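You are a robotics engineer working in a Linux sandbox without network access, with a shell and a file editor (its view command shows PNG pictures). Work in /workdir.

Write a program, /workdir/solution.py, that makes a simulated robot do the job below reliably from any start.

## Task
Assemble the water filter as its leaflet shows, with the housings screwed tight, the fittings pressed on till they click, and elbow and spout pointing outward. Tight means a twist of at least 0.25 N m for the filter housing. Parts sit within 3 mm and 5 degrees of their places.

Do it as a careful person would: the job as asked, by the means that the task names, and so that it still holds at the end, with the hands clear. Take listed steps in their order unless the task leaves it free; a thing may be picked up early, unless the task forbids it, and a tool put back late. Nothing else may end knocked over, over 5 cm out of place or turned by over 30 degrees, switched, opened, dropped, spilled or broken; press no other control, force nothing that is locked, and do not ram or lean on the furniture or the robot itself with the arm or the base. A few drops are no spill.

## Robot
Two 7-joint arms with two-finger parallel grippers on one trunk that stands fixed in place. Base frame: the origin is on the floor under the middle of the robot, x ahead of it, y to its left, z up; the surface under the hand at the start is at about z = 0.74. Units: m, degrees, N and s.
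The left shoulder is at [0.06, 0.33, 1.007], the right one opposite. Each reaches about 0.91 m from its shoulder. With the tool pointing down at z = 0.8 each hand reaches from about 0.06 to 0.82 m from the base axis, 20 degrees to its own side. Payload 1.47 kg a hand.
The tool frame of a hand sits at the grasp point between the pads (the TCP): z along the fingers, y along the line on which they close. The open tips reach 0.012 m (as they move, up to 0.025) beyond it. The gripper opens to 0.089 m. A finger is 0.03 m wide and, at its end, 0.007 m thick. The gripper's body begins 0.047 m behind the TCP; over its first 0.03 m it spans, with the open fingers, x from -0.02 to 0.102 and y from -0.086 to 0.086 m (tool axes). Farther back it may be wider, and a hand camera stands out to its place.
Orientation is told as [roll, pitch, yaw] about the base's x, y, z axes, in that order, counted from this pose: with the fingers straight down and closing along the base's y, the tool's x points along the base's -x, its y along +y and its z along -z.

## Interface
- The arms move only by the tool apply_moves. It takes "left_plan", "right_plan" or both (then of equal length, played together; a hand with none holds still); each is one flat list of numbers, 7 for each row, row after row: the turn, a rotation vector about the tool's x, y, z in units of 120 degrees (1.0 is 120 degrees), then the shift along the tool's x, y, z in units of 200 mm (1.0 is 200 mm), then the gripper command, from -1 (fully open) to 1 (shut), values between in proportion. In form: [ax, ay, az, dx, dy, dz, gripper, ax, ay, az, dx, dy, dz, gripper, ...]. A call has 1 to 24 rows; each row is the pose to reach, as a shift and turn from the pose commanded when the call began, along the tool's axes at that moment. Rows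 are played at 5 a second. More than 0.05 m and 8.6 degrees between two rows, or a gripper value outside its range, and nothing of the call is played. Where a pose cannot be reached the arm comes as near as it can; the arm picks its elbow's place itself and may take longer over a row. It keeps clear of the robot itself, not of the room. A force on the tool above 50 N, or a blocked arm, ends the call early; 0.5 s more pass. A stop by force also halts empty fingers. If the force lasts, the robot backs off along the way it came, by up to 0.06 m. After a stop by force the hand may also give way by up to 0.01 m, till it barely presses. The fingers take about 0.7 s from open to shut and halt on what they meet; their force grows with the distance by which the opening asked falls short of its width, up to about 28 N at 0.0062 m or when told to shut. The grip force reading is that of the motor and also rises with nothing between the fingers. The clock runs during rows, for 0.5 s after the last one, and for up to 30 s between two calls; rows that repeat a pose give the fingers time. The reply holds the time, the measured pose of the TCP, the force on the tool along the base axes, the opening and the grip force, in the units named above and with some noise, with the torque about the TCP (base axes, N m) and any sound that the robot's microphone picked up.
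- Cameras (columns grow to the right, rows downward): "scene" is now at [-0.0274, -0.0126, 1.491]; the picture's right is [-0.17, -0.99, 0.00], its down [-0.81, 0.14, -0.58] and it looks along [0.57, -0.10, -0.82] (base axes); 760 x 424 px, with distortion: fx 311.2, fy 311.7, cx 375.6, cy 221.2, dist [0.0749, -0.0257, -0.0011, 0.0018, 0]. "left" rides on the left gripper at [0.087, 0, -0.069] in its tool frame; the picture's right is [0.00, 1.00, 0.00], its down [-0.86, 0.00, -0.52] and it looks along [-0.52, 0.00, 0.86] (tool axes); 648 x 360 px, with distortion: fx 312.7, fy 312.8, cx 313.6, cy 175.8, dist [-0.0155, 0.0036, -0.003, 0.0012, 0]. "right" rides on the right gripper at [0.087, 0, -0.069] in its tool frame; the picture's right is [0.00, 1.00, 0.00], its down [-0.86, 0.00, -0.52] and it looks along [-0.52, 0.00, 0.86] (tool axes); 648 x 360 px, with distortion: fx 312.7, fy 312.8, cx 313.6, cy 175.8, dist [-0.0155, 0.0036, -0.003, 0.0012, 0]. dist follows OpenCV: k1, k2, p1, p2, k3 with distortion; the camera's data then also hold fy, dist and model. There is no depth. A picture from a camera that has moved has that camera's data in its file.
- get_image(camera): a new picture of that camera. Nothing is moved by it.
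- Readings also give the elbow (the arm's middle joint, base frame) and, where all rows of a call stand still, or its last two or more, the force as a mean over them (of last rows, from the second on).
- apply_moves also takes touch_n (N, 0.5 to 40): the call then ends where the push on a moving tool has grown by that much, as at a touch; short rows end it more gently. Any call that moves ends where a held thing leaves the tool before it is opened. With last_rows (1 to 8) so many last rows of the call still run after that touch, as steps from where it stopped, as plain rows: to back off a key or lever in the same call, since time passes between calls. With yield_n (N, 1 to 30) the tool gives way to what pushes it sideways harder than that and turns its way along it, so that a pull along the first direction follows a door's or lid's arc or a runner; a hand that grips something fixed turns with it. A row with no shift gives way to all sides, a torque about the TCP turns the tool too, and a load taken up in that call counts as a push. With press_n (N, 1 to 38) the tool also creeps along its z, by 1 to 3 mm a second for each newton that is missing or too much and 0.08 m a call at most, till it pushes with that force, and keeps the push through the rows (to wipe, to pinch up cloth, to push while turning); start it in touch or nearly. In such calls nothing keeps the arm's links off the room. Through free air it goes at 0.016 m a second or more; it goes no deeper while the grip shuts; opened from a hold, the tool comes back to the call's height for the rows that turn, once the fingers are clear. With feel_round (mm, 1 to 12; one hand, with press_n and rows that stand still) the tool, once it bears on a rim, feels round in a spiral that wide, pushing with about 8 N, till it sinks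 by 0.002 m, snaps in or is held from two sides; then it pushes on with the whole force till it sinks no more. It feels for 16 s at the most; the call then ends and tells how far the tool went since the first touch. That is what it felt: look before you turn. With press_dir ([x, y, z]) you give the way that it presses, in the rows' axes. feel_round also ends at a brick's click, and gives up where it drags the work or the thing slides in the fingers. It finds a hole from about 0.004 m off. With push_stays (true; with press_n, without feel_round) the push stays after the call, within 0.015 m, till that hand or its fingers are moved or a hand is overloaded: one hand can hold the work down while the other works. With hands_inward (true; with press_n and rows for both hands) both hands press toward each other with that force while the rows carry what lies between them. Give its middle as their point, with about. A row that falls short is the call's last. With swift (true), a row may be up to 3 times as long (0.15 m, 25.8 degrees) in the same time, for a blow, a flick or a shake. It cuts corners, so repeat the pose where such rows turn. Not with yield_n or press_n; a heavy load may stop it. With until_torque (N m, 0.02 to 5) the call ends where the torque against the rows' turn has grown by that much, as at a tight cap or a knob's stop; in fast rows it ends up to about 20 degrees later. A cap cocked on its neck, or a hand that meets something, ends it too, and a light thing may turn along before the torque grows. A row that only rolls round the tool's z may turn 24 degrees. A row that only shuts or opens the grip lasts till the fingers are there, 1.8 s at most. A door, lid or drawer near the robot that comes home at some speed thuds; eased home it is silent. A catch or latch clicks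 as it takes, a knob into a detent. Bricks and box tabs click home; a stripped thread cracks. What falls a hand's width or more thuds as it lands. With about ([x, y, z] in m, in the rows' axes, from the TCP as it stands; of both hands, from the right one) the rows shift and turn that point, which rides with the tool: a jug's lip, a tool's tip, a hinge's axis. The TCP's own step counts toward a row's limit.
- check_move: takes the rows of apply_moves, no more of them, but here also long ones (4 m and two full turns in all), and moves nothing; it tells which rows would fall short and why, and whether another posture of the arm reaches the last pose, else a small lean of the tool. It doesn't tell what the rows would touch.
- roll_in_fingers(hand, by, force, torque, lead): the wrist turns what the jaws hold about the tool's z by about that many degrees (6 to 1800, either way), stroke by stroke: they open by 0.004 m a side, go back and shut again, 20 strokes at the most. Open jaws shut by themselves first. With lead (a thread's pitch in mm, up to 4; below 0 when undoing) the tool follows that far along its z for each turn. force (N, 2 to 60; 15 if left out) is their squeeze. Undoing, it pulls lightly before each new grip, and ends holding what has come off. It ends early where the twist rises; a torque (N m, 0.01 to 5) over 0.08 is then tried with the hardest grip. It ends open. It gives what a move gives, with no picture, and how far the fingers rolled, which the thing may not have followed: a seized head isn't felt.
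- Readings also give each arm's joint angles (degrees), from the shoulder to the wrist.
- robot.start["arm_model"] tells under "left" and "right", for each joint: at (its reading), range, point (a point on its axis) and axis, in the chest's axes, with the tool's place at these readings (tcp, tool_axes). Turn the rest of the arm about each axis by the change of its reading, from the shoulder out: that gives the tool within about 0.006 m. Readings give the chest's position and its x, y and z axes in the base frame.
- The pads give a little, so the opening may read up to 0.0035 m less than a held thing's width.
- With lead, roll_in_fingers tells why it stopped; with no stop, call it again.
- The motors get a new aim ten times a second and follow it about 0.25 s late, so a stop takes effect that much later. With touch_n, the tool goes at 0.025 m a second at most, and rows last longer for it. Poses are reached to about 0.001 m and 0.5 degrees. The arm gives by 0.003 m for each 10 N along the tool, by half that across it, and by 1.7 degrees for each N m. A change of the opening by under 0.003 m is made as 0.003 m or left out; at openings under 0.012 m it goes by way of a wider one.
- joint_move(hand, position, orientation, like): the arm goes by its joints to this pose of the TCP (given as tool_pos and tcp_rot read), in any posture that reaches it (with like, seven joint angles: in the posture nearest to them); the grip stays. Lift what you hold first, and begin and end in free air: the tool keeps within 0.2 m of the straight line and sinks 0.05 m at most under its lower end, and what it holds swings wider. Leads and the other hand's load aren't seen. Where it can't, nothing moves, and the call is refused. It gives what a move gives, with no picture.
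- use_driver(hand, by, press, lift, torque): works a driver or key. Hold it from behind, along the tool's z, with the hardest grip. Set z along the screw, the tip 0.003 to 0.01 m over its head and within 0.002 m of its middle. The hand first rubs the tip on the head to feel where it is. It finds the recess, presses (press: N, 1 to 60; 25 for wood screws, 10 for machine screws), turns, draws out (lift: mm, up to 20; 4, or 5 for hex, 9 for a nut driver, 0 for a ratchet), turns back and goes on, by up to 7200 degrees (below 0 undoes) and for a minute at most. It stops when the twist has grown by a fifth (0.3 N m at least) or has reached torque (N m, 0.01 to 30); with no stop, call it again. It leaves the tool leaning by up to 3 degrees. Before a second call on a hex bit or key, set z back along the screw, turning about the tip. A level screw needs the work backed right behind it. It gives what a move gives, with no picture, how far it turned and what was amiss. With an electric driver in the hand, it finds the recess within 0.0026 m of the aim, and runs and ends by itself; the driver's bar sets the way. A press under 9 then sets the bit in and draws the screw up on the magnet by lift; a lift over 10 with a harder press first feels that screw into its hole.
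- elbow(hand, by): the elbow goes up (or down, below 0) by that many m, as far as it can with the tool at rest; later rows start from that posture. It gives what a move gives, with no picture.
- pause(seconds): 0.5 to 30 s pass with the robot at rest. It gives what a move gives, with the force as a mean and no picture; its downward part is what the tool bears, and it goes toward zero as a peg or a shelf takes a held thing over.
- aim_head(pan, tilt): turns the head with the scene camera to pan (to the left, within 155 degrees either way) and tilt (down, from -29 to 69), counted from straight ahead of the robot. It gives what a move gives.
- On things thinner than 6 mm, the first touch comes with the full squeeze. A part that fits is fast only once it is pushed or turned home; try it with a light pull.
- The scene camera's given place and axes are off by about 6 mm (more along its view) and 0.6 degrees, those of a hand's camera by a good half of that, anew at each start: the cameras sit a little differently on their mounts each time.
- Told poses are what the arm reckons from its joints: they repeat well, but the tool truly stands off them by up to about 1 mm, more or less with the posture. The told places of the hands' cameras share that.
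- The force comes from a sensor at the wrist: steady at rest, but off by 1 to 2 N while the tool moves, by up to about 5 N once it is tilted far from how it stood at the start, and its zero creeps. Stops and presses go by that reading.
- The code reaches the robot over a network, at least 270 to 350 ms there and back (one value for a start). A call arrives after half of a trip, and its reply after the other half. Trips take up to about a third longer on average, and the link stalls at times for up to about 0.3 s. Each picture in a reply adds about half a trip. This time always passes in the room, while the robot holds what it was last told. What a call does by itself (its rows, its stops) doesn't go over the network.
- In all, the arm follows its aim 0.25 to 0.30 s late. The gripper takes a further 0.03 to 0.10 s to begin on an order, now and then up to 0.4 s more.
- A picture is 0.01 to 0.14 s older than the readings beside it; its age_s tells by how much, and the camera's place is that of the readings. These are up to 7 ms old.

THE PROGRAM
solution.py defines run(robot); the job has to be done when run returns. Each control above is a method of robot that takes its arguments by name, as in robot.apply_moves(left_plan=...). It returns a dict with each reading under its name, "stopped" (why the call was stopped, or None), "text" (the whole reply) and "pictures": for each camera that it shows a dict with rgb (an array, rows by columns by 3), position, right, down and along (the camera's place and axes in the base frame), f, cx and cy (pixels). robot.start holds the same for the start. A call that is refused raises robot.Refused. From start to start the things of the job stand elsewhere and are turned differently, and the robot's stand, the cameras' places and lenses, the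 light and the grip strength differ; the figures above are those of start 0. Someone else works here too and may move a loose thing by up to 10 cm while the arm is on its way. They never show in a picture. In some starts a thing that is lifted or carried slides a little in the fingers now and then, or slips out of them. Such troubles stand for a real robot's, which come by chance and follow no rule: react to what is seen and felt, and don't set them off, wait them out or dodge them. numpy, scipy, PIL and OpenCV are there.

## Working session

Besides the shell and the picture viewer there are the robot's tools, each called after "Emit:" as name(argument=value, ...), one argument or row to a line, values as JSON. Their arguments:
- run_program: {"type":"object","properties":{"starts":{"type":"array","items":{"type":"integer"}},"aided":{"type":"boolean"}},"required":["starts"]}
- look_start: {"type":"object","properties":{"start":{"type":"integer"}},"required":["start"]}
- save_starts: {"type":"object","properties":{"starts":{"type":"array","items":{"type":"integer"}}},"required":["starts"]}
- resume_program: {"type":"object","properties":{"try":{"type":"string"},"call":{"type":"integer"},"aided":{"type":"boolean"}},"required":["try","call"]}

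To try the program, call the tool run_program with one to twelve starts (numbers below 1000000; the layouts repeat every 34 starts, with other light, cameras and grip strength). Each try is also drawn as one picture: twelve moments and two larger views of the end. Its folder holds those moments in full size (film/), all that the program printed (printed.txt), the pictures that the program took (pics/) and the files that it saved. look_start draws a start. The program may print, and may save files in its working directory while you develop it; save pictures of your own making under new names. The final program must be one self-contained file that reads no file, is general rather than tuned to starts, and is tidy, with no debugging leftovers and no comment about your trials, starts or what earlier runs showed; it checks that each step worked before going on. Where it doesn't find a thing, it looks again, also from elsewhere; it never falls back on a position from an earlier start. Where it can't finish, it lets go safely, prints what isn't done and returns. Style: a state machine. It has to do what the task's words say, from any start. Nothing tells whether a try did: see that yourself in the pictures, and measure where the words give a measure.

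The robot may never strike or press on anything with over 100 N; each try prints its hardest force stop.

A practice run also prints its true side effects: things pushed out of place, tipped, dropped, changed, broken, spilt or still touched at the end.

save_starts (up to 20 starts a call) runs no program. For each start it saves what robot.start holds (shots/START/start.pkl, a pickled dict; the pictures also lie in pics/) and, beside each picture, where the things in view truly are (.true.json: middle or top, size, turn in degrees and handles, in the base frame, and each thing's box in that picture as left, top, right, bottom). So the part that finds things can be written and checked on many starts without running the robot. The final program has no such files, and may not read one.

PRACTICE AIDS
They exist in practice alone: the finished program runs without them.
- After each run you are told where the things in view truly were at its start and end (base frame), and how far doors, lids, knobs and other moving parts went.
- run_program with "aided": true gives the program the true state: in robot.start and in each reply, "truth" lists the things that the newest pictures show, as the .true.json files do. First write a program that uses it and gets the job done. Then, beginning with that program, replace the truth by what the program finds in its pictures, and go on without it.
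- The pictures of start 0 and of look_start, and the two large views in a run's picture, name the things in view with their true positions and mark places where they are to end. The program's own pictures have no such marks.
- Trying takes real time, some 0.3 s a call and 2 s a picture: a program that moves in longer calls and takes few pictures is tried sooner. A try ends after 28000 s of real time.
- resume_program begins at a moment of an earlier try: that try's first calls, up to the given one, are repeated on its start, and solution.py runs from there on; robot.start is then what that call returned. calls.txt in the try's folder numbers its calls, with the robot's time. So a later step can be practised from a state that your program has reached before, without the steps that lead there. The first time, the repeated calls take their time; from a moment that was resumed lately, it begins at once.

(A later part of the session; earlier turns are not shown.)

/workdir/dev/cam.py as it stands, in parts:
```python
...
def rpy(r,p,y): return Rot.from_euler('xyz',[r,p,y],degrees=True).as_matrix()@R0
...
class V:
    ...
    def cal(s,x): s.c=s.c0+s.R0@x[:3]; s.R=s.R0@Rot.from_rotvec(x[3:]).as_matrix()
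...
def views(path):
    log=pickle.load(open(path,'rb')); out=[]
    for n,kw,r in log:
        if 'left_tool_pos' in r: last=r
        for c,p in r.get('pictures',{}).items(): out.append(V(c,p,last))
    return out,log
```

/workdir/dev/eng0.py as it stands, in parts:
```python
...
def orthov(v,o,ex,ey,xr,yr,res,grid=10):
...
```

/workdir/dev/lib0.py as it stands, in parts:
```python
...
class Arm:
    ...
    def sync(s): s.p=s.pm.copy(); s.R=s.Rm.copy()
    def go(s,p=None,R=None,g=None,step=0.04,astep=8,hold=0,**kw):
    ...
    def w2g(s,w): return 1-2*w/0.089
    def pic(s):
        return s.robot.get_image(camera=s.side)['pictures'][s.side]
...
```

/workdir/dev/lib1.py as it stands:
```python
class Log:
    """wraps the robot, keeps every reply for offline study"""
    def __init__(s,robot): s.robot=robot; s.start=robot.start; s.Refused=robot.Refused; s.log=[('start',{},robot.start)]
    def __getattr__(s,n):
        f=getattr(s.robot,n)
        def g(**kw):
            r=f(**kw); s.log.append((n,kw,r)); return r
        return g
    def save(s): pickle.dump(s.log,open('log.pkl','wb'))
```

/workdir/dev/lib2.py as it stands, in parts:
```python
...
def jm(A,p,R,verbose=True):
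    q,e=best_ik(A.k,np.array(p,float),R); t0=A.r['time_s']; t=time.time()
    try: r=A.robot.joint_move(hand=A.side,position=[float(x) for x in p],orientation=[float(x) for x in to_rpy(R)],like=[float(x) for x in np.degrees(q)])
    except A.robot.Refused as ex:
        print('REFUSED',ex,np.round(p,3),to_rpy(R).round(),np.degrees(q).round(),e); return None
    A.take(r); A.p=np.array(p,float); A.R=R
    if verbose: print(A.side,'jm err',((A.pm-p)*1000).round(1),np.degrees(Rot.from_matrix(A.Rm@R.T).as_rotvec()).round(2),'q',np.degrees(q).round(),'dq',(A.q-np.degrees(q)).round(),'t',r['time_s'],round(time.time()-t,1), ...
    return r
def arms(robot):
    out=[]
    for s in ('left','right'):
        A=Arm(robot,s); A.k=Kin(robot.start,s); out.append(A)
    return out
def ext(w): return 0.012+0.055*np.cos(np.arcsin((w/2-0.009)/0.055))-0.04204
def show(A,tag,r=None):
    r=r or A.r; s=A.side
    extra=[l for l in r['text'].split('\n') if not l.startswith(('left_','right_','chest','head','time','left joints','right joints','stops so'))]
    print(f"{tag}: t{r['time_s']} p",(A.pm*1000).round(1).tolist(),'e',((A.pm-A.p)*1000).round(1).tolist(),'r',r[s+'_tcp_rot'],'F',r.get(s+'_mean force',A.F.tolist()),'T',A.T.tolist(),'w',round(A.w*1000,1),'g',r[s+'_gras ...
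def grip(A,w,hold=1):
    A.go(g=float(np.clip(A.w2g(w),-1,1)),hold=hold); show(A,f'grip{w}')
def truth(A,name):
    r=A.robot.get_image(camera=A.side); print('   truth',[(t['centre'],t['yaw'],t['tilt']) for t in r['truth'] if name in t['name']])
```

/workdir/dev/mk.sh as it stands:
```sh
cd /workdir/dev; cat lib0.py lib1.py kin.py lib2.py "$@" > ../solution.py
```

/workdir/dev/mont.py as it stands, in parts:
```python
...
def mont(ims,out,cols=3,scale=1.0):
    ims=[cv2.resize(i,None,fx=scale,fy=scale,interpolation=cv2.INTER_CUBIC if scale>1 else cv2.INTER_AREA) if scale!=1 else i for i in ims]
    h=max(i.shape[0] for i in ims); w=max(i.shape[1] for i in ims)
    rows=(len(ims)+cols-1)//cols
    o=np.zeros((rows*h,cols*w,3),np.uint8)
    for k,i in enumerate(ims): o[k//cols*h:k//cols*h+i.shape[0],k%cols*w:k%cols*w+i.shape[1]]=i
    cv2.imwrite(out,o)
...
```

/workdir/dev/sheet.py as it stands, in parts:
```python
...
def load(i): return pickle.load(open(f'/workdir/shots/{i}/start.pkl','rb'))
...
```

View /workdir/view/a.png

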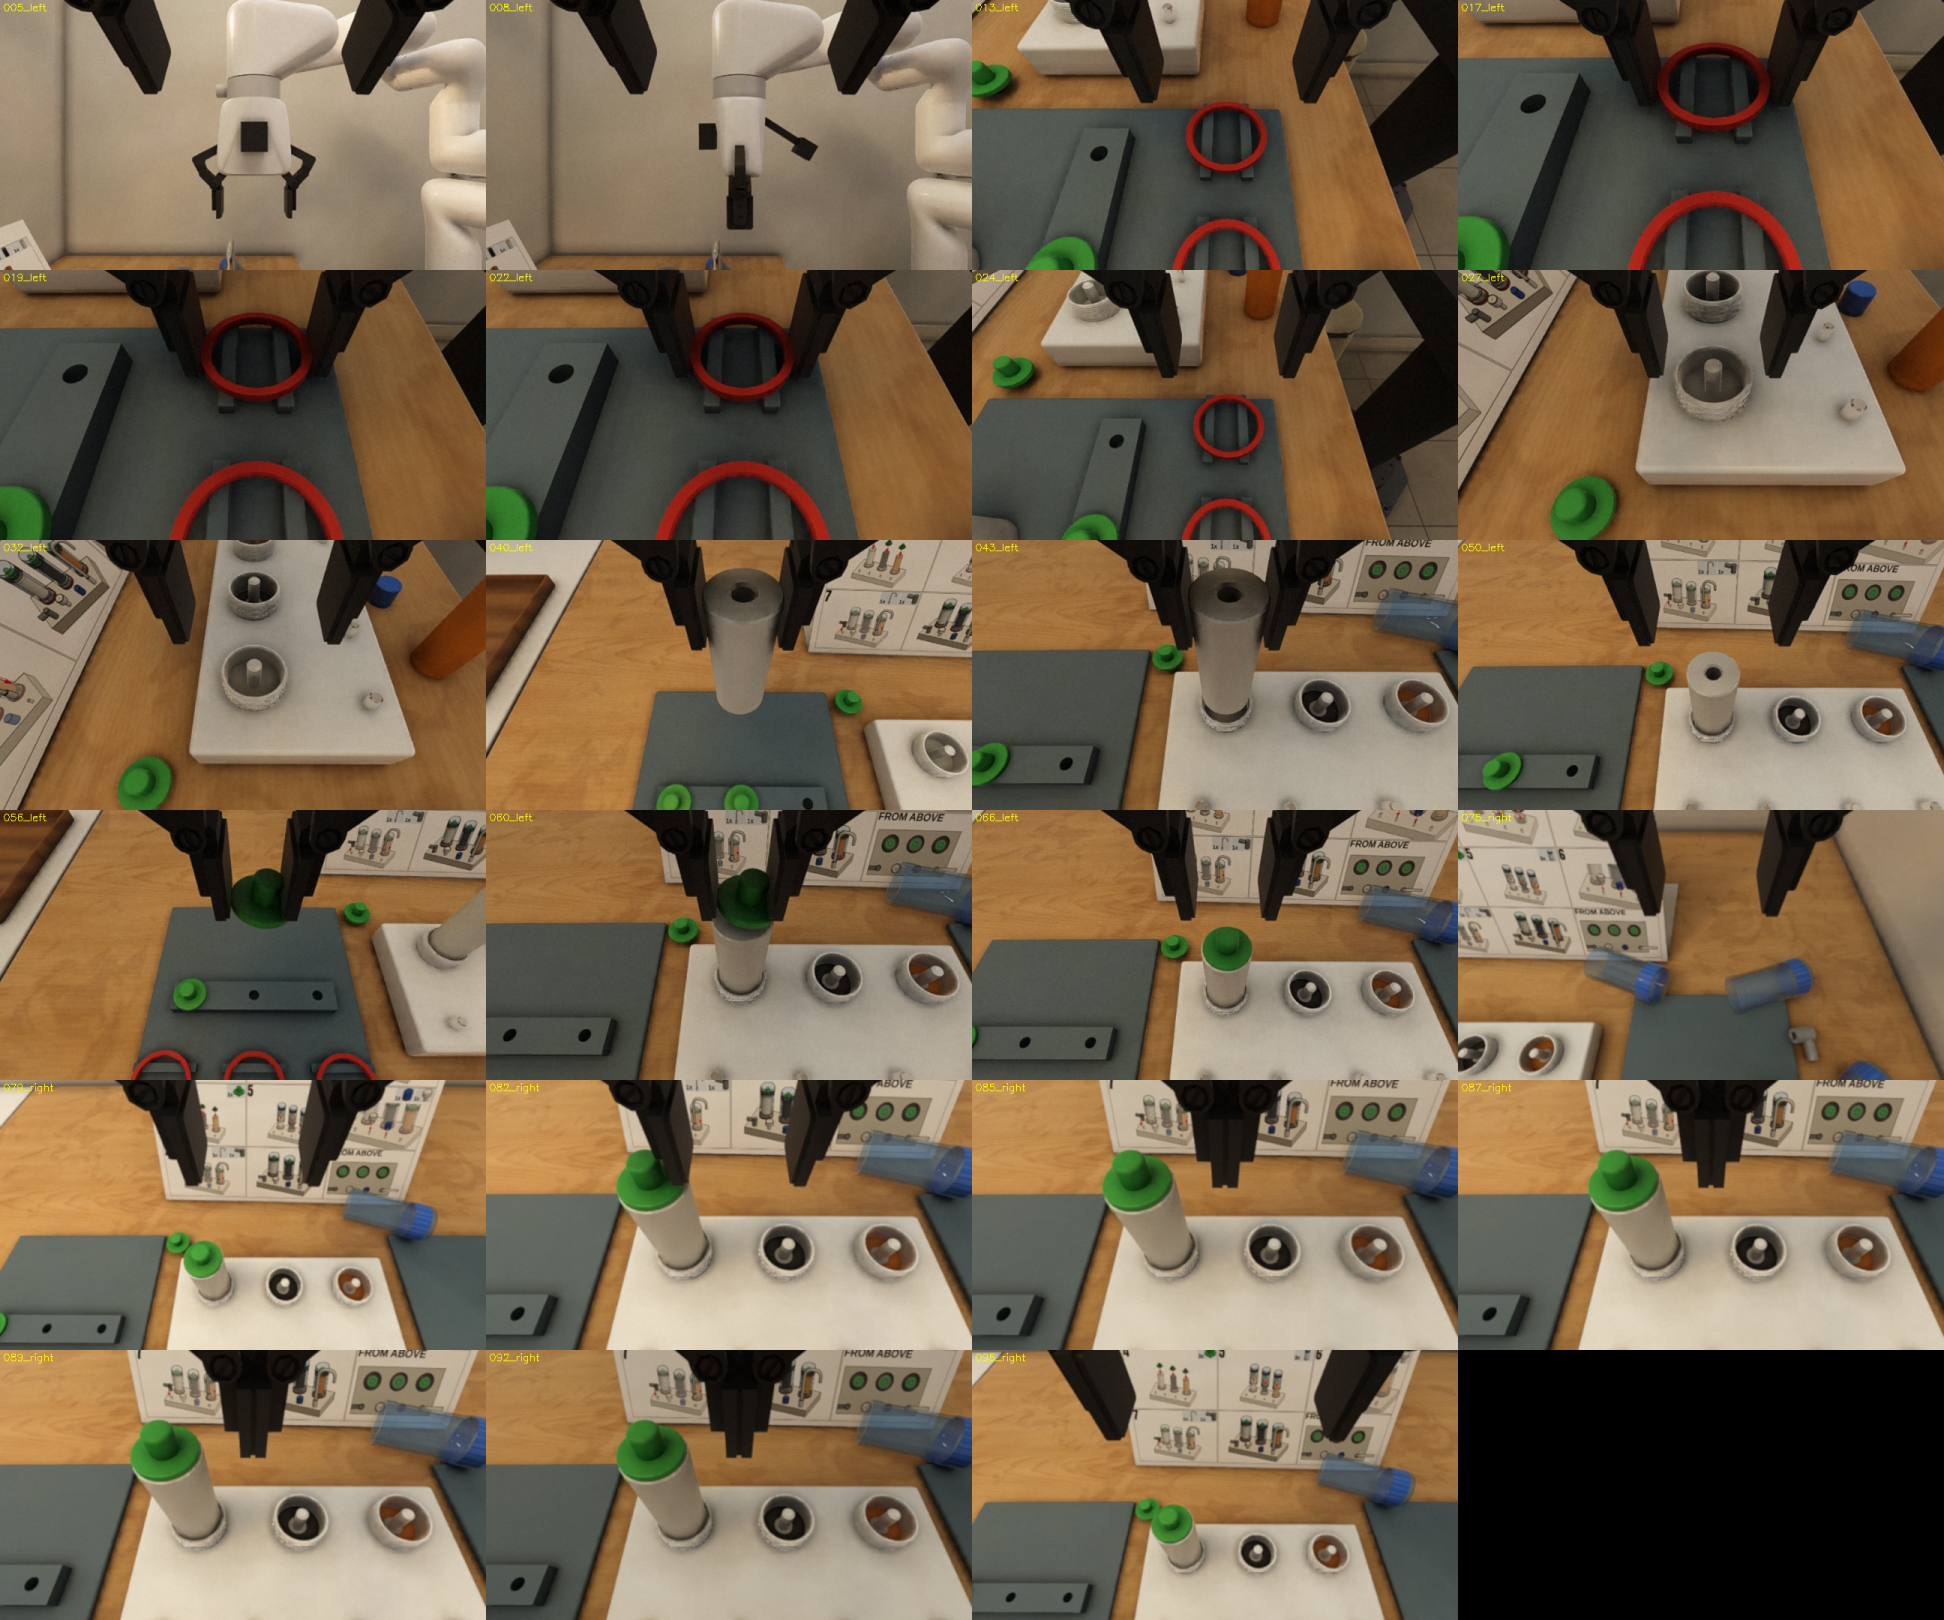

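```bash
cd /workdir; cat > dev/dump.py <<'E'
import pickle,sys,numpy as np
log=pickle.load(open(sys.argv[1],'rb')); a,b=int(sys.argv[2]),int(sys.argv[3])
for i,(n,kw,r) in enumerate(log):
    if a<=i<=b and 'time_s' in r and n!='start':
        s=kw.get('hand') or ('left' if 'left_plan' in kw else 'right')
        extra=[l for l in r['text'].split('\n') if not l.startswith(('left_','right_','chest','head','time','left joints','right joints','stops so'))]
        print(i,n,len(kw.get(s+'_plan',[]))//7,r['time_s'],r[s+'_tool_pos'],r[s+'_contact_force'],r[s+'_grip_width'],r[s+'_grasp_force'],extra)
E
python3 dev/dump.py runs/007_start31/log.pkl 14 19;  python3 dev/dump.py runs/007_start31/log.pkl 50 60; cd dev; cat > m4.py <<'E'
from eng0 import *; from ba import *; from mont import mont
v31=pickle.load(open('vs.pkl','rb')); vl=[v for v in v31 if v.name=='left'][0]
x=np.array([2.341e-3,0.75e-3,-1.769e-3,*np.radians([0.471,0.305,-0.07])])
vs,log=views('../runs/007_start31/log.pkl'); L=[v for v in vs if v.name=='left'][1:]
for v in L: v.cal(x)
ims=[]
for v,yaw in((L[0],90),(L[1],0)):
    R=rpy(0,0,yaw); ims.append(orthov(v,[0.5,-0.15,1.05],R[:,1] if yaw else R[:,0],-R[:,2],(-120,120),(-30,280),0.42))
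for v in (L[3],L[5]): ims.append(orthov(v,v.tp+v.tR[:,0]*0.015,v.tR[:,1],-v.tR[:,2],(-60,60),(-45,60),0.2,5)[:740])
mont(ims,'../view/a.png',4,0.83)
E
python3 m4.py
```

```text
15 apply_moves 3 38.9 [0.47, 0.2175, 0.7767] [-0.9, 0.3, 2.5] 0.052 2.0 []
17 apply_moves 5 41.3 [0.47, 0.2177, 0.8602] [0.2, -0.1, -0.3] 0.0512 0.1 []
19 apply_moves 7 44.0 [0.6022, 0.0922, 0.8298] [0.0, 0.1, -0.3] 0.0512 0.1 []
50 apply_moves 2 97.2 [0.6019, 0.0922, 0.9544] [0.0, 0.5, 0.0] 0.0335 0.0 []
52 apply_moves 9 100.4 [0.42, 0.3499, 1.0679] [-0.4, 0.1, -0.5] 0.0335 0.0 []
53 joint_move 0 108.3 [0.6504, -0.2954, 1.0201] [0.0, 0.1, 0.6] 0.0889 0.0 []
54 apply_moves 5 110.1 [0.6494, -0.2948, 0.8653] [-0.1, 0.0, 0.5] 0.0889 0.1 []
55 apply_moves 2 112.3 [0.6495, -0.2949, 0.8658] [0.1, -0.1, 0.7] 0.0556 16.5 []
56 apply_moves 5 114.4 [0.6495, -0.2947, 1.0402] [0.4, 0.2, 0.2] 0.0489 0.0 ['heard: thud', 'stopped in row 5 (right hand): the held thing left the tool; the commanded pose is now the measured one']
58 apply_moves 12 118.5 [0.607, 0.0446, 1.0401] [0.2, 0.4, 0.4] 0.0489 0.1 ['right hand out of reach, approached as far as the arm can: row 9 (row 9: the arm is stretched; short by 0.008 m and 0.0 degrees)']
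59 apply_moves 3 120.7 [0.6058, 0.0454, 1.0193] [0.0, 0.0, 0.6] 0.0489 0.0 []
```

View /workdir/view/a.png

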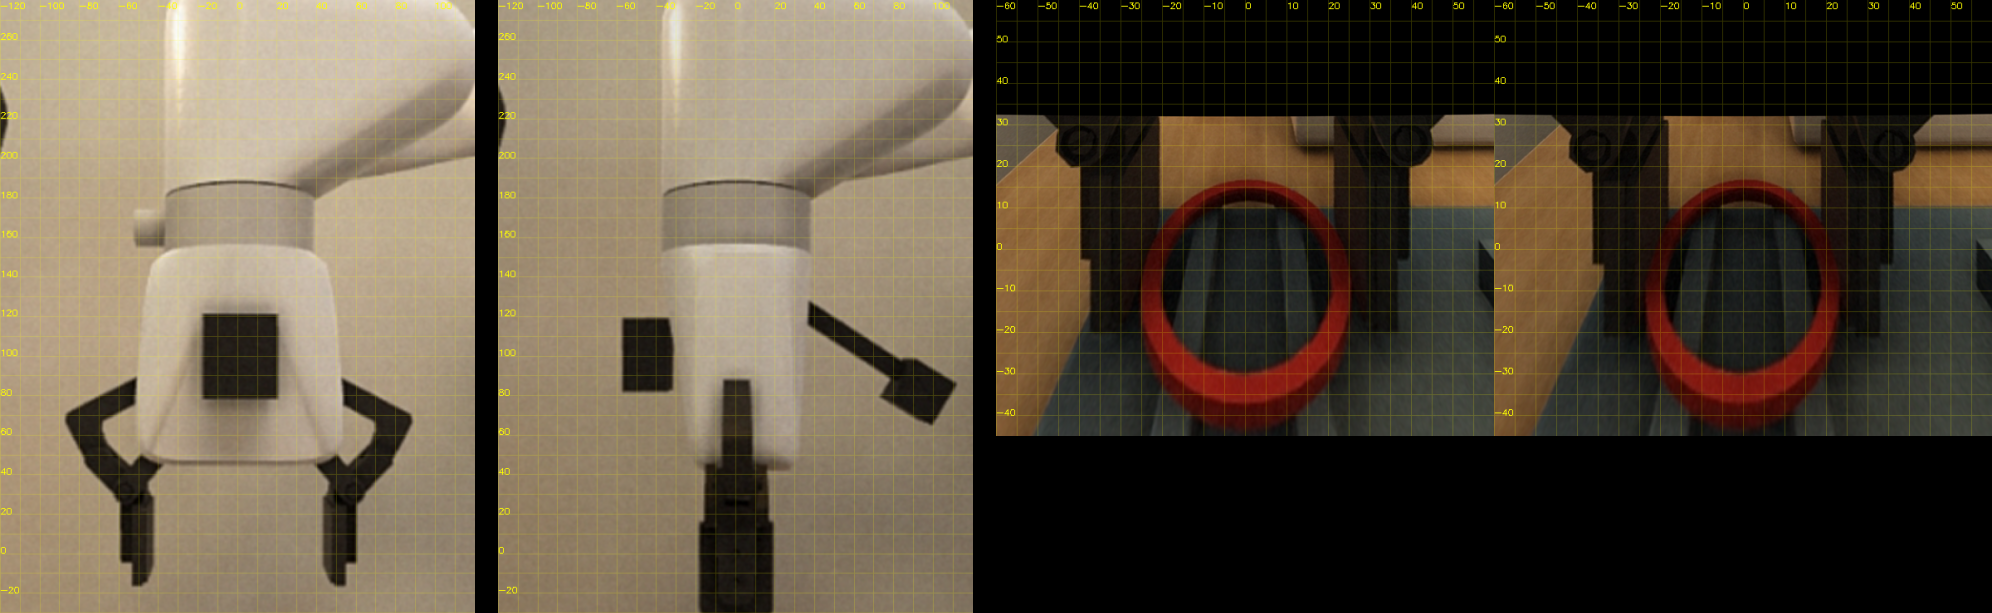

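```bash
cd /workdir
cat > dev/e5.py <<'E'
def run(robot):
    robot=Log(robot); L,Rr=arms(robot); t0=time.time()
    try: body(robot,L,Rr)
    finally: robot.save(); print(time.time()-t0)
def body(robot,L,Rr):
    D=rpy(0,0,-90)
    jm(L,[0.47,0.218,0.95],D,0)
    for dz,w in ((0.755,0.052),(0.752,0.052),(0.752,0.046)):
        z=dz+ext(0.056)
        L.go([0.47,0.218,z],g=L.w2g(0.066),hold=1)
        grip(L,w,2)
        for h in (0.004,0.012,0.03): L.go([0.47,0.218,z+h],step=0.005,hold=2); show(L,'lift')
        truth(L,'ring')
        L.go([0.47,0.218,z],step=0.01,hold=1); grip(L,0.066)
    L.go([0.42,0.3,1.0])
    D=rpy(0,0,0)
    A=Rr; jm(A,[0.65,-0.295,1.02],D,0); z=0.748+0.096+ext(0.056); A.go([0.65,-0.295,z],hold=1)
    for w in (0.049,0.0):
        grip(A,w,3)
        for h in (0.004,0.012,0.03): A.go([0.65,-0.295,z+h],step=0.005,hold=2); show(A,'lift')
        truth(A,'hous')
        A.go([0.65,-0.295,z],step=0.01,hold=1); grip(A,0.07)
    grip(A,0,3); A.go([0.65,-0.295,z+0.15]); show(A,'fast'); A.go([0.55,-0.2,z+0.15]); show(A,'carry'); truth(A,'hous')
E
sh dev/mk.sh e5.py
```

```text
(no output)
```

Emit:
run_program(
  starts=[31,65],
  aided=true,
)

```text
start 31: the program ran to its end; ended at 83 s after 46 calls; force stops 0; side effects: filter housing1 is still touched; picture: runs/008_start31/film.png
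truly, at the start (base frame, m): filter base middle [0.57, 0.005, 0.771], turned -90.0 degrees; sealing ring middle [0.47, 0.392, 0.758], turned -90.0 degrees; sediment cartridge middle [0.63, 0.308, 0.798], turned 67.0 degrees; cartridge plug middle [0.555, 0.375, 0.765], turned -90.0 degrees; sealing ring middle [0.47, 0.305, 0.758], turned -90.0 degrees; carbon cartridge middle [0.377, 0.33, 0.79], turned 46.0 degrees; cartridge plug middle [0.555, 0.305, 0.765], turned -90.0 degrees; sealing ring middle [0.47, 0.218, 0.758], turned -90.0 degrees; resin cartridge middle [0.428, 0.049, 0.79], turned 2.0 degrees; cartridge plug middle [0.677, 0.16, 0.755], turned 176.0 degrees; filter housing middle [0.547, -0.455, 0.772], turned -90.0 degrees; filter housing middle [0.65, -0.295, 0.81], turned -90.0 degrees; filter housing middle [0.719, -0.168, 0.772], turned -17.0 degrees; inlet elbow middle [0.642, -0.411, 0.755], turned 30.0 degrees; pressure gauge middle [0.465, -0.295, 0.765], turned -90.0 degrees; flow knob middle [0.452, -0.042, 0.752], turned -151.0 degrees
truly, at the end (base frame, m): filter base middle [0.57, 0.005, 0.771], turned -90.0 degrees; sealing ring middle [0.47, 0.392, 0.758], turned -90.0 degrees; sediment cartridge middle [0.63, 0.308, 0.798], turned 67.0 degrees; cartridge plug middle [0.555, 0.375, 0.765], turned -90.0 degrees; sealing ring middle [0.47, 0.305, 0.758], turned -90.0 degrees; carbon cartridge middle [0.377, 0.33, 0.79], turned 46.0 degrees; cartridge plug middle [0.555, 0.305, 0.765], turned -90.0 degrees; sealing ring middle [0.467, 0.218, 0.758], turned -90.0 degrees; resin cartridge middle [0.428, 0.049, 0.79], turned 2.0 degrees; cartridge plug middle [0.677, 0.16, 0.755], turned 176.0 degrees; filter housing middle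 [0.547, -0.455, 0.772], turned -90.0 degrees; filter housing middle [0.55, -0.2, 0.96], turned -90.0 degrees; filter housing middle [0.72, -0.168, 0.772], turned -17.0 degrees; inlet elbow middle [0.642, -0.411, 0.755], turned 30.0 degrees; pressure gauge middle [0.465, -0.295, 0.765], turned -90.0 degrees; flow knob middle [0.452, -0.042, 0.752], turned -151.0 degrees
6, 217.8, 803.8] e [0.6, -0.2, 0.2] r [-0.1, -0.1, -90.0] F [0.0, -0.02, -0.34] T [0.01, 0.01, 0.0] w 45.5 g 0.0 
   truth [([0.47, 0.392, 0.758], -90.0, 0), ([0.47, 0.305, 0.758], -90.0, 0), ([0.467, 0.218, 0.758], -90.0, 0)]
grip0.066: t46.2 p [471.1, 218.1, 784.8] e [1.1, 0.1, 11.2] r [-0.7, 0.0, -90.0] F [-0.14, 0.04, 0.09] T [-0.02, 0.01, 0.0] w 65.5 g 0.1 
grip0.049: t55.3 p [649.4, -294.9, 865.2] e [-0.6, 0.1, -0.4] r [-0.2, -0.2, 0.1] F [0.03, 0.35, 0.3] T [-0.04, 0.02, 0.0] w 55.6 g 16.8 
lift: t56.8 p [649.7, -295.2, 869.4] e [-0.3, -0.2, -0.2] r [-0.1, -0.2, 0.1] F [0.04, 0.06, -0.65] T [-0.05, 0.01, 0.0] w 55.6 g 16.4 
lift: t58.5 p [649.9, -295.2, 877.6] e [-0.1, -0.2, 0.0] r [-0.1, -0.2, 0.1] F [-0.12, 0.11, -0.63] T [-0.03, -0.02, -0.01] w 55.6 g 16.4 
lift: t60.6 p [650.2, -295.1, 895.3] e [0.2, -0.1, -0.3] r [-0.1, -0.2, 0.1] F [-0.1, 0.14, -0.66] T [-0.04, 0.0, 0.0] w 55.6 g 16.8 
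   truth [([0.547, -0.455, 0.772], -90.0, 94), ([0.651, -0.295, 0.84], -90.0, 0), ([0.719, -0.168, 0.772], -17.0, 86)]
grip0.07: t64.4 p [649.9, -295.2, 865.5] e [-0.1, -0.2, -0.1] r [-0.2, -0.2, 0.1] F [0.03, 0.09, 0.14] T [-0.05, 0.03, 0.0] w 70.5 g 0.1 
grip0.0: t66.4 p [650.0, -295.2, 865.7] e [0.0, -0.2, 0.1] r [-0.1, 0.2, 0.1] F [0.09, 0.01, 0.66] T [-0.02, -0.11, -0.01] w 55.6 g 27.3 
lift: t67.9 p [649.9, -294.9, 868.8] e [-0.1, 0.1, -0.8] r [-0.1, 0.3, 0.1] F [0.06, 0.06, -0.67] T [-0.06, 0.04, 0.0] w 55.6 g 28.1 
lift: t69.6 p [649.7, -295.1, 877.5] e [-0.3, -0.1, -0.1] r [-0.1, 0.3, 0.1] F [-0.1, 0.09, -0.64] T [-0.03, 0.04, -0.01] w 55.6 g 28.1 
lift: t71.6 p [649.7, -295.0, 895.4] e [-0.3, 0.0, -0.2] r [-0.1, 0.3, 0.1] F [-0.04, 0.01, -0.64] T [0.01, -0.03, -0.01] w 55.6 g 27.8 
   truth [([0.547, -0.455, 0.772], -90.0, 94), ([0.65, -0.295, 0.84], -90.0, 1), ([0.719, -0.168, 0.772], -17.0, 86)]
grip0.07: t75.4 p [650.0, -294.9, 865.6] e [0.0, 0.1, 0.0] r [-0.1, 0.0, 0.1] F [-0.01, 0.18, 0.27] T [-0.03, 0.04, -0.01] w 70.5 g 0.1 
grip0: t77.3 p [650.0, -294.7, 865.8] e [0.0, 0.3, 0.2] r [-0.1, 0.0, 0.1] F [0.01, 0.25, 0.44] T [-0.04, 0.02, 0.0] w 55.6 g 27.7 
fast: t79.7 p [649.9, -295.3, 1014.1] e [-0.1, -0.3, -1.5] r [-0.1, 0.1, 0.1] F [0.2, 0.0, -0.6] T [0.0, 0.03, 0.0] w 55.6 g 27.7 
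carry: t82.1 p [550.1, -199.6, 1015.3] e [0.1, 0.4, -0.3] r [-0.2, 0.1, 0.1] F [0.1, 0.1, -0.3] T [-0.01, 0.02, -0.01] w 55.6 g 27.5 
   truth [([0.547, -0.455, 0.772], -90.0, 94), ([0.55, -0.2, 0.96], -90.0, 0), ([0.72, -0.168, 0.772], -17.0, 86)]
71.65911817550659

start 65: the program ran to its end; ended at 83 s after 46 calls; force stops 0; side effects: filter housing1 is still touched; picture: runs/008_start65/film.png
truly, at the start (base frame, m): filter base middle [0.57, 0.005, 0.771], turned -90.0 degrees; sealing ring middle [0.47, 0.392, 0.758], turned -90.0 degrees; sediment cartridge middle [0.63, 0.308, 0.798], turned 67.0 degrees; cartridge plug middle [0.555, 0.375, 0.765], turned -90.0 degrees; sealing ring middle [0.47, 0.305, 0.758], turned -90.0 degrees; carbon cartridge middle [0.377, 0.33, 0.79], turned 46.0 degrees; cartridge plug middle [0.555, 0.305, 0.765], turned -90.0 degrees; sealing ring middle [0.47, 0.218, 0.758], turned -90.0 degrees; resin cartridge middle [0.428, 0.049, 0.79], turned 2.0 degrees; cartridge plug middle [0.677, 0.16, 0.755], turned 176.0 degrees; filter housing middle [0.547, -0.455, 0.772], turned -90.0 degrees; filter housing middle [0.65, -0.295, 0.81], turned -90.0 degrees; filter housing middle [0.719, -0.168, 0.772], turned -17.0 degrees; inlet elbow middle [0.642, -0.411, 0.755], turned 30.0 degrees; pressure gauge middle [0.465, -0.295, 0.765], turned -90.0 degrees; flow knob middle [0.452, -0.042, 0.752], turned -151.0 degrees
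truly, at the end (base frame, m): filter base middle [0.57, 0.005, 0.771], turned -90.0 degrees; sealing ring middle [0.47, 0.392, 0.758], turned -90.0 degrees; sediment cartridge middle [0.63, 0.308, 0.798], turned 67.0 degrees; cartridge plug middle [0.555, 0.375, 0.765], turned -90.0 degrees; sealing ring middle [0.47, 0.305, 0.758], turned -90.0 degrees; carbon cartridge middle [0.377, 0.33, 0.79], turned 46.0 degrees; cartridge plug middle [0.555, 0.305, 0.765], turned -90.0 degrees; sealing ring middle [0.466, 0.218, 0.758], turned -90.0 degrees; resin cartridge middle [0.428, 0.049, 0.79], turned 2.0 degrees; cartridge plug middle [0.677, 0.16, 0.755], turned 176.0 degrees; filter housing middle [0.547, -0.455, 0.772], turned -90.0 degrees; filter housing middle [0.55, -0.2, 0.96], turned -90.0 degrees; filter housing middle [0.72, -0.168, 0.772], turned -17.0 degrees; inlet elbow middle [0.642, -0.411, 0.755], turned 30.0 degrees; pressure gauge middle [0.465, -0.295, 0.765], turned -90.0 degrees; flow knob middle [0.452, -0.042, 0.752], turned -151.0 degrees
 e [0.2, 0.3, 0.2] r [-0.1, 0.0, -90.0] F [0.17, 0.27, -0.3] T [-0.05, 0.03, -0.01] w 45.5 g 0.0 
   truth [([0.47, 0.392, 0.758], -90.0, 0), ([0.47, 0.305, 0.758], -90.0, 0), ([0.466, 0.218, 0.758], -90.0, 0)]
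grip0.066: t47.7 p [471.1, 218.2, 783.8] e [1.1, 0.2, 10.2] r [-0.9, 0.0, -90.0] F [0.14, 0.1, -0.04] T [-0.02, 0.02, 0.0] w 66.0 g 0.1 
grip0.049: t56.8 p [649.9, -294.8, 865.8] e [-0.1, 0.2, 0.2] r [-0.1, -0.1, 0.0] F [-0.15, 0.02, 0.16] T [0.01, -0.04, -0.01] w 55.7 g 27.4 
lift: t58.2 p [649.7, -294.8, 869.5] e [-0.3, 0.2, -0.1] r [-0.1, -0.1, 0.0] F [-0.11, -0.28, -1.07] T [0.03, -0.03, 0.0] w 55.7 g 27.5 
lift: t59.9 p [649.7, -294.9, 877.3] e [-0.3, 0.1, -0.3] r [-0.1, -0.1, 0.0] F [-0.4, -0.06, -1.07] T [0.03, -0.05, -0.01] w 55.7 g 27.6 
lift: t62.0 p [649.9, -295.1, 895.1] e [-0.1, -0.1, -0.5] r [-0.1, -0.1, 0.0] F [-0.08, -0.06, -0.93] T [0.01, -0.01, -0.01] w 55.7 g 27.7 
   truth [([0.547, -0.455, 0.772], -90.0, 94), ([0.65, -0.295, 0.84], -90.0, 0), ([0.719, -0.168, 0.772], -17.0, 86)]
grip0.07: t65.8 p [650.1, -294.7, 865.6] e [0.1, 0.3, 0.0] r [-0.1, 0.0, 0.0] F [-0.26, -0.12, -0.25] T [0.01, -0.02, 0.0] w 70.4 g 0.0 
grip0.0: t67.6 p [650.0, -294.7, 865.8] e [0.0, 0.3, 0.2] r [-0.1, 0.0, 0.0] F [-0.31, -0.21, -0.12] T [0.03, -0.04, 0.0] w 55.7 g 27.9 
lift: t69.1 p [650.3, -294.8, 869.1] e [0.3, 0.2, -0.5] r [-0.1, 0.0, 0.0] F [-0.23, -0.26, -1.17] T [0.04, -0.02, -0.01] w 55.7 g 28.1 
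lift: t70.8 p [650.2, -295.0, 877.5] e [0.2, 0.0, -0.1] r [-0.1, 0.0, 0.0] F [-0.23, -0.28, -1.09] T [0.05, -0.03, 0.0] w 55.7 g 27.3 
lift: t72.9 p [649.6, -295.0, 895.3] e [-0.4, 0.0, -0.3] r [-0.1, 0.0, 0.0] F [-0.42, -0.07, -1.05] T [0.02, -0.05, -0.01] w 55.7 g 27.0 
   truth [([0.547, -0.455, 0.772], -90.0, 94), ([0.65, -0.295, 0.839], -90.0, 0), ([0.719, -0.168, 0.772], -17.0, 86)]
grip0.07: t76.8 p [650.3, -295.3, 866.0] e [0.3, -0.3, 0.4] r [-0.1, 0.0, 0.0] F [-0.26, -0.12, -0.13] T [0.02, -0.05, 0.0] w 70.4 g 0.0 
grip0: t78.9 p [650.2, -295.3, 866.1] e [0.2, -0.3, 0.5] r [-0.1, 0.0, 0.0] F [-0.39, -0.14, 0.07] T [0.02, -0.05, 0.0] w 55.7 g 27.7 
fast: t80.7 p [649.7, -294.7, 1015.5] e [-0.3, 0.3, -0.1] r [-0.1, 0.0, 0.1] F [-0.1, -0.4, -0.8] T [0.05, -0.02, 0.0] w 55.7 g 27.9 
carry: t82.5 p [549.6, -200.1, 1015.7] e [-0.4, -0.1, 0.1] r [-0.1, 0.0, 0.0] F [-0.2, -0.4, -0.8] T [0.07, -0.02, 0.0] w 55.7 g 27.6 
   truth [([0.547, -0.455, 0.772], -90.0, 94), ([0.55, -0.2, 0.96], -90.0, 0), ([0.72, -0.168, 0.772], -17.0, 86)]
70.25870776176453
```

```bash
cd /workdir; for d in $(ls -d runs/* | tail -2); do echo $d; cat $d/printed.txt | sed -e 's/ r \[[^]]*\]//; s/ T \[[^]]*\]//; s/ e \[[^]]*\]//' | cut -c1-200; done
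```

```text
runs/008_start31
grip0.052: t10.1 p [469.5, 217.7, 776.2] F [-0.29, -0.09, 0.23] w 52.5 g 0.6 
lift: t11.5 p [469.5, 217.9, 780.5] F [-0.1, -0.1, -0.22] w 52.5 g 1.0 
lift: t13.2 p [469.5, 217.8, 788.1] F [-0.12, -0.09, -0.23] w 52.0 g 0.0 
lift: t15.3 p [470.3, 217.5, 806.5] F [-0.11, -0.21, -0.19] w 52.0 g 0.1 
   truth [([0.47, 0.392, 0.758], -90.0, 0), ([0.47, 0.305, 0.758], -90.0, 0), ([0.47, 0.218, 0.758], -90.0, 0)]
grip0.066: t19.9 p [470.4, 217.7, 784.1] F [-0.11, -0.16, 0.15] w 65.5 g 0.0 
grip0.052: t22.9 p [469.9, 217.6, 773.5] F [0.01, -0.05, 0.02] w 52.5 g 1.2 
lift: t24.3 p [469.8, 218.0, 777.8] F [-0.1, -0.13, -0.23] w 52.5 g 1.6 
lift: t26.0 p [470.1, 217.8, 785.7] F [-0.02, 0.04, -0.26] w 51.5 g 0.0 
lift: t28.1 p [470.1, 217.7, 803.9] F [0.05, -0.15, -0.2] w 51.5 g 0.1 
   truth [([0.47, 0.392, 0.758], -90.0, 0), ([0.47, 0.305, 0.758], -90.0, 0), ([0.469, 0.218, 0.758], -90.0, 0)]
grip0.066: t33.3 p [470.9, 217.7, 783.8] F [0.1, -0.03, 0.09] w 65.5 g 0.1 
grip0.046: t36.2 p [471.4, 217.8, 784.8] F [0.82, -0.05, 1.13] w 46.0 g 0.1 
lift: t37.6 p [471.6, 217.8, 784.6] F [-2.03, 1.08, 14.6] w 46.8 g 2.4 
lift: t39.3 p [470.2, 217.7, 785.5] F [0.15, -0.01, -0.08] w 45.5 g 0.0 
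lift: t41.3 p [470.6, 217.8, 803.8] F [0.0, -0.02, -0.34] w 45.5 g 0.0 
   truth [([0.47, 0.392, 0.758], -90.0, 0), ([0.47, 0.305, 0.758], -90.0, 0), ([0.467, 0.218, 0.758], -90.0, 0)]
grip0.066: t46.2 p [471.1, 218.1, 784.8] F [-0.14, 0.04, 0.09] w 65.5 g 0.1 
grip0.049: t55.3 p [649.4, -294.9, 865.2] F [0.03, 0.35, 0.3] w 55.6 g 16.8 
lift: t56.8 p [649.7, -295.2, 869.4] F [0.04, 0.06, -0.65] w 55.6 g 16.4 
lift: t58.5 p [649.9, -295.2, 877.6] F [-0.12, 0.11, -0.63] w 55.6 g 16.4 
lift: t60.6 p [650.2, -295.1, 895.3] F [-0.1, 0.14, -0.66] w 55.6 g 16.8 
   truth [([0.547, -0.455, 0.772], -90.0, 94), ([0.651, -0.295, 0.84], -90.0, 0), ([0.719, -0.168, 0.772], -17.0, 86)]
grip0.07: t64.4 p [649.9, -295.2, 865.5] F [0.03, 0.09, 0.14] w 70.5 g 0.1 
grip0.0: t66.4 p [650.0, -295.2, 865.7] F [0.09, 0.01, 0.66] w 55.6 g 27.3 
lift: t67.9 p [649.9, -294.9, 868.8] F [0.06, 0.06, -0.67] w 55.6 g 28.1 
lift: t69.6 p [649.7, -295.1, 877.5] F [-0.1, 0.09, -0.64] w 55.6 g 28.1 
lift: t71.6 p [649.7, -295.0, 895.4] F [-0.04, 0.01, -0.64] w 55.6 g 27.8 
   truth [([0.547, -0.455, 0.772], -90.0, 94), ([0.65, -0.295, 0.84], -90.0, 1), ([0.719, -0.168, 0.772], -17.0, 86)]
grip0.07: t75.4 p [650.0, -294.9, 865.6] F [-0.01, 0.18, 0.27] w 70.5 g 0.1 
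grip0: t77.3 p [650.0, -294.7, 865.8] F [0.01, 0.25, 0.44] w 55.6 g 27.7 
fast: t79.7 p [649.9, -295.3, 1014.1] F [0.2, 0.0, -0.6] w 55.6 g 27.7 
carry: t82.1 p [550.1, -199.6, 1015.3] F [0.1, 0.1, -0.3] w 55.6 g 27.5 
   truth [([0.547, -0.455, 0.772], -90.0, 94), ([0.55, -0.2, 0.96], -90.0, 0), ([0.72, -0.168, 0.772], -17.0, 86)]
71.65911817550659
runs/008_start65
grip0.052: t10.1 p [470.0, 218.0, 777.1] F [0.05, 0.21, 0.26] w 52.9 g 0.8 
lift: t11.6 p [469.9, 218.0, 780.5] F [0.14, 0.28, -0.02] w 52.9 g 1.7 
lift: t13.3 p [469.7, 217.9, 788.3] F [0.0, 0.38, -0.22] w 52.0 g 0.0 
lift: t15.4 p [469.9, 218.1, 806.5] F [-0.26, 0.22, -0.1] w 52.0 g 0.0 
   truth [([0.47, 0.392, 0.758], -90.0, 0), ([0.47, 0.305, 0.758], -90.0, 0), ([0.47, 0.218, 0.758], -90.0, 0)]
grip0.066: t20.1 p [470.6, 217.5, 783.4] F [-0.06, -0.17, 0.25] w 65.5 g 0.0 
grip0.052: t23.2 p [469.9, 217.7, 773.5] F [0.11, 0.34, 0.27] w 52.4 g 0.6 
lift: t24.7 p [469.5, 217.8, 777.8] F [0.16, 0.26, -0.17] w 52.9 g 1.0 
lift: t26.3 p [469.8, 217.9, 785.6] F [0.1, 0.19, -0.19] w 52.0 g 0.1 
lift: t28.4 p [469.9, 217.6, 803.6] F [-0.28, 0.06, -0.21] w 52.0 g 0.1 
   truth [([0.47, 0.392, 0.758], -90.0, 0), ([0.47, 0.305, 0.758], -90.0, 0), ([0.469, 0.218, 0.758], -90.0, 0)]
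grip0.066: t33.6 p [470.6, 217.6, 783.8] F [0.08, 0.04, 0.24] w 66.5 g 0.1 
grip0.046: t36.6 p [470.7, 217.6, 784.3] F [0.2, 0.21, 1.04] w 46.5 g 0.5 
lift: t38.6 p [468.5, 217.5, 778.0] F [-2.18, 0.57, 5.55] w 46.5 g 1.9 
lift: t40.3 p [470.3, 218.2, 784.8] F [-0.01, 0.15, -0.25] w 46.0 g 0.1 
lift: t42.4 p [470.2, 218.3, 803.8] F [0.17, 0.27, -0.3] w 45.5 g 0.0 
   truth [([0.47, 0.392, 0.758], -90.0, 0), ([0.47, 0.305, 0.758], -90.0, 0), ([0.466, 0.218, 0.758], -90.0, 0)]
grip0.066: t47.7 p [471.1, 218.2, 783.8] F [0.14, 0.1, -0.04] w 66.0 g 0.1 
grip0.049: t56.8 p [649.9, -294.8, 865.8] F [-0.15, 0.02, 0.16] w 55.7 g 27.4 
lift: t58.2 p [649.7, -294.8, 869.5] F [-0.11, -0.28, -1.07] w 55.7 g 27.5 
lift: t59.9 p [649.7, -294.9, 877.3] F [-0.4, -0.06, -1.07] w 55.7 g 27.6 
lift: t62.0 p [649.9, -295.1, 895.1] F [-0.08, -0.06, -0.93] w 55.7 g 27.7 
   truth [([0.547, -0.455, 0.772], -90.0, 94), ([0.65, -0.295, 0.84], -90.0, 0), ([0.719, -0.168, 0.772], -17.0, 86)]
grip0.07: t65.8 p [650.1, -294.7, 865.6] F [-0.26, -0.12, -0.25] w 70.4 g 0.0 
grip0.0: t67.6 p [650.0, -294.7, 865.8] F [-0.31, -0.21, -0.12] w 55.7 g 27.9 
lift: t69.1 p [650.3, -294.8, 869.1] F [-0.23, -0.26, -1.17] w 55.7 g 28.1 
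lift: t70.8 p [650.2, -295.0, 877.5] F [-0.23, -0.28, -1.09] w 55.7 g 27.3 
lift: t72.9 p [649.6, -295.0, 895.3] F [-0.42, -0.07, -1.05] w 55.7 g 27.0 
   truth [([0.547, -0.455, 0.772], -90.0, 94), ([0.65, -0.295, 0.839], -90.0, 0), ([0.719, -0.168, 0.772], -17.0, 86)]
grip0.07: t76.8 p [650.3, -295.3, 866.0] F [-0.26, -0.12, -0.13] w 70.4 g 0.0 
grip0: t78.9 p [650.2, -295.3, 866.1] F [-0.39, -0.14, 0.07] w 55.7 g 27.7 
fast: t80.7 p [649.7, -294.7, 1015.5] F [-0.1, -0.4, -0.8] w 55.7 g 27.9 
carry: t82.5 p [549.6, -200.1, 1015.7] F [-0.2, -0.4, -0.8] w 55.7 g 27.6 
   truth [([0.547, -0.455, 0.772], -90.0, 94), ([0.55, -0.2, 0.96], -90.0, 0), ([0.72, -0.168, 0.772], -17.0, 86)]
70.25870776176453
```

```bash
cd /workdir; cat >> dev/lib2.py <<'E'
def show(A,tag,r=None):
    r=r or A.r; s=A.side
    extra=[l[:110] for l in r['text'].split('\n') if not l.startswith(('left_','right_','chest','head','time','left joints','right joints','stops so'))]
    print(f"{tag}: t{r['time_s']}",(A.pm*1000).round(1).tolist(),'F',np.round(r.get(s+'_mean force',A.F),1).tolist(),'Tz',A.T[2],'w',round(A.w*1000,1),'g',r[s+'_grasp_force'],extra or '')
def truth(A,name):
    r=A.robot.get_image(camera=A.side); print('   truth',[(t['centre'],t['yaw'],t['tilt']) for t in r['truth'] if name in t['name']])
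def run(robot):
    robot=Log(robot); L,Rr=arms(robot); t0=time.time()
    try: body(robot,L,Rr)
    finally: robot.save(); print(time.time()-t0)
E
cat > dev/e6.py <<'E'
def body(robot,L,Rr):
    jm(Rr,[0.36,-0.38,1.1],rpy(0,0,0),0)
    D=rpy(0,0,-90)
    jm(L,[0.47,0.218,0.95],D,0)
    for dz,w in ((0.753,0.048),(0.753,0.040)):
        z=dz+ext(0.056)
        grip(L,0.068,3); L.go([0.47,0.218,z],hold=1)
        grip(L,w,2)
        for h in (0.004,0.03): L.go([0.47,0.218,z+h],step=0.005,hold=2); show(L,'lift')
        truth(L,'ring')
        if L.r['left_grasp_force']>0.5: L.go([0.47,0.218,z],step=0.01,hold=1); grip(L,0.068); L.go([0.47,0.218,z+0.03])
    # wall grip on the middle ring
    z=0.757+ext(0.01)
    L.go([0.47-0.0232,0.305,0.82],g=L.w2g(0.022),hold=2); L.go([0.47-0.0232,0.305,z],hold=1); show(L,'down')
    grip(L,0.0,3); L.pic()
    L.go(L.p+[0,0,0.06],step=0.02,hold=2); show(L,'lift'); truth(L,'ring')
    L.go([0.47-0.0232,0.305,0.93]); L.go([0.602-0.0232,0.092,0.93]); L.go([0.602-0.0232,0.092,0.835],hold=2); truth(L,'ring')
    L.go([0.602-0.0232,0.092,0.81],touch_n=3); show(L,'touch'); truth(L,'ring')
    L.sync(); grip(L,0.016,3); truth(L,'ring'); L.go(L.p+[0,0,0.04]); truth(L,'ring')
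E
sh dev/mk.sh e6.py
```

```text
(no output)
```

Emit:
run_program(
  starts=[65],
  aided=true,
)

```text
start 65: the program ran to its end; ended at 54 s after 30 calls; force stops 0; side effects: none; picture: runs/009_start65/film.png
truly, at the start (base frame, m): filter base middle [0.57, 0.005, 0.771], turned -90.0 degrees; sealing ring middle [0.47, 0.392, 0.758], turned -90.0 degrees; sediment cartridge middle [0.63, 0.308, 0.798], turned 67.0 degrees; cartridge plug middle [0.555, 0.375, 0.765], turned -90.0 degrees; sealing ring middle [0.47, 0.305, 0.758], turned -90.0 degrees; carbon cartridge middle [0.377, 0.33, 0.79], turned 46.0 degrees; cartridge plug middle [0.555, 0.305, 0.765], turned -90.0 degrees; sealing ring middle [0.47, 0.218, 0.758], turned -90.0 degrees; resin cartridge middle [0.428, 0.049, 0.79], turned 2.0 degrees; cartridge plug middle [0.677, 0.16, 0.755], turned 176.0 degrees; filter housing middle [0.547, -0.455, 0.772], turned -90.0 degrees; filter housing middle [0.65, -0.295, 0.81], turned -90.0 degrees; filter housing middle [0.719, -0.168, 0.772], turned -17.0 degrees; inlet elbow middle [0.642, -0.411, 0.755], turned 30.0 degrees; pressure gauge middle [0.465, -0.295, 0.765], turned -90.0 degrees; flow knob middle [0.452, -0.042, 0.752], turned -151.0 degrees
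truly, at the end (base frame, m): filter base middle [0.57, 0.005, 0.771], turned -90.0 degrees; sealing ring middle [0.47, 0.392, 0.758], turned -90.0 degrees; sediment cartridge middle [0.63, 0.308, 0.798], turned 67.0 degrees; cartridge plug middle [0.555, 0.375, 0.765], turned -90.0 degrees; sealing ring middle [0.602, 0.092, 0.778], turned -89.0 degrees; carbon cartridge middle [0.377, 0.33, 0.79], turned 46.0 degrees; cartridge plug middle [0.555, 0.305, 0.765], turned -90.0 degrees; sealing ring middle [0.47, 0.218, 0.758], turned -90.0 degrees; resin cartridge middle [0.428, 0.049, 0.79], turned 2.0 degrees; cartridge plug middle [0.677, 0.16, 0.755], turned 176.0 degrees; filter housing middle [0.547, -0.455, 0.772], turned -90.0 degrees; filter housing middle [0.65, -0.295, 0.81], turned -90.0 degrees; filter housing middle [0.719, -0.168, 0.772], turned -17.0 degrees; inlet elbow middle [0.642, -0.411, 0.755], turned 30.0 degrees; pressure gauge middle [0.465, -0.295, 0.765], turned -90.0 degrees; flow knob middle [0.452, -0.042, 0.752], turned -151.0 degrees
grip0.068: t14.8 [470.2, 218.0, 950.1] F [-0.1, 0.4, 0.1] Tz 0.0 w 68.1 g 0.0 
grip0.048: t19.0 [469.8, 218.2, 774.6] F [-0.2, 0.1, 0.3] Tz -0.01 w 48.3 g 0.8 
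lift: t20.5 [469.8, 218.2, 778.8] F [0.2, 0.3, 0.2] Tz -0.01 w 48.8 g 1.6 
lift: t22.9 [469.9, 218.0, 804.7] F [-0.0, 0.2, -0.3] Tz -0.02 w 48.1 g 0.1 
   truth [([0.47, 0.392, 0.758], -90.0, 0), ([0.47, 0.305, 0.758], -90.0, 0), ([0.47, 0.218, 0.758], -90.0, 0)]
grip0.068: t25.2 [469.9, 218.0, 804.6] F [0.0, 0.1, -0.4] Tz -0.01 w 68.1 g 0.1 
grip0.04: t28.4 [469.5, 218.2, 774.7] F [-0.0, 0.1, 0.0] Tz 0.0 w 39.1 g 1.2 
lift: t29.9 [470.4, 218.2, 778.7] F [-0.1, 0.1, -0.1] Tz 0.0 w 39.6 g 1.8 
lift: t32.3 [470.1, 218.3, 804.2] F [0.1, 0.2, -0.3] Tz 0.0 w 38.4 g 0.0 
   truth [([0.47, 0.392, 0.758], -90.0, 0), ([0.47, 0.305, 0.758], -90.0, 0), ([0.47, 0.218, 0.758], -90.0, 0)]
down: t36.0 [447.1, 304.5, 782.0] F [0.4, 0.0, 0.1] Tz -0.01 w 21.6 g 0.0 
grip0.0: t37.9 [446.9, 304.6, 782.0] F [0.1, -0.2, 0.1] Tz -0.01 w 9.2 g 28.4 
lift: t40.2 [446.9, 305.1, 842.3] F [-0.1, -0.0, -0.1] Tz -0.01 w 9.2 g 27.8 
   truth [([0.47, 0.392, 0.758], -90.0, 0), ([0.47, 0.305, 0.819], -91.0, 1), ([0.47, 0.218, 0.758], -90.0, 0)]
   truth [([0.47, 0.392, 0.758], -90.0, 0), ([0.602, 0.092, 0.812], -91.0, 1), ([0.47, 0.218, 0.758], -90.0, 0)]
touch: t48.9 [579.1, 92.2, 818.8] F [-0.5, 0.5, 0.5] Tz -0.01 w 9.2 g 27.6 ['stopped in row 1 (left hand): the force on the tool changed by as much as was asked; the commanded pose now li']
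   truth [([0.47, 0.392, 0.758], -90.0, 0), ([0.603, 0.092, 0.796], -91.0, 1), ([0.47, 0.218, 0.758], -90.0, 0)]
grip0.016: t51.1 [578.7, 92.0, 819.1] F [-0.2, -0.2, 0.5] Tz -0.01 w 16.3 g 0.2 
   truth [([0.47, 0.392, 0.758], -90.0, 0), ([0.602, 0.092, 0.778], -89.0, 0), ([0.47, 0.218, 0.758], -90.0, 0)]
   truth [([0.47, 0.392, 0.758], -90.0, 0), ([0.602, 0.092, 0.778], -89.0, 0), ([0.47, 0.218, 0.758], -90.0, 0)]
44.91727352142334
```

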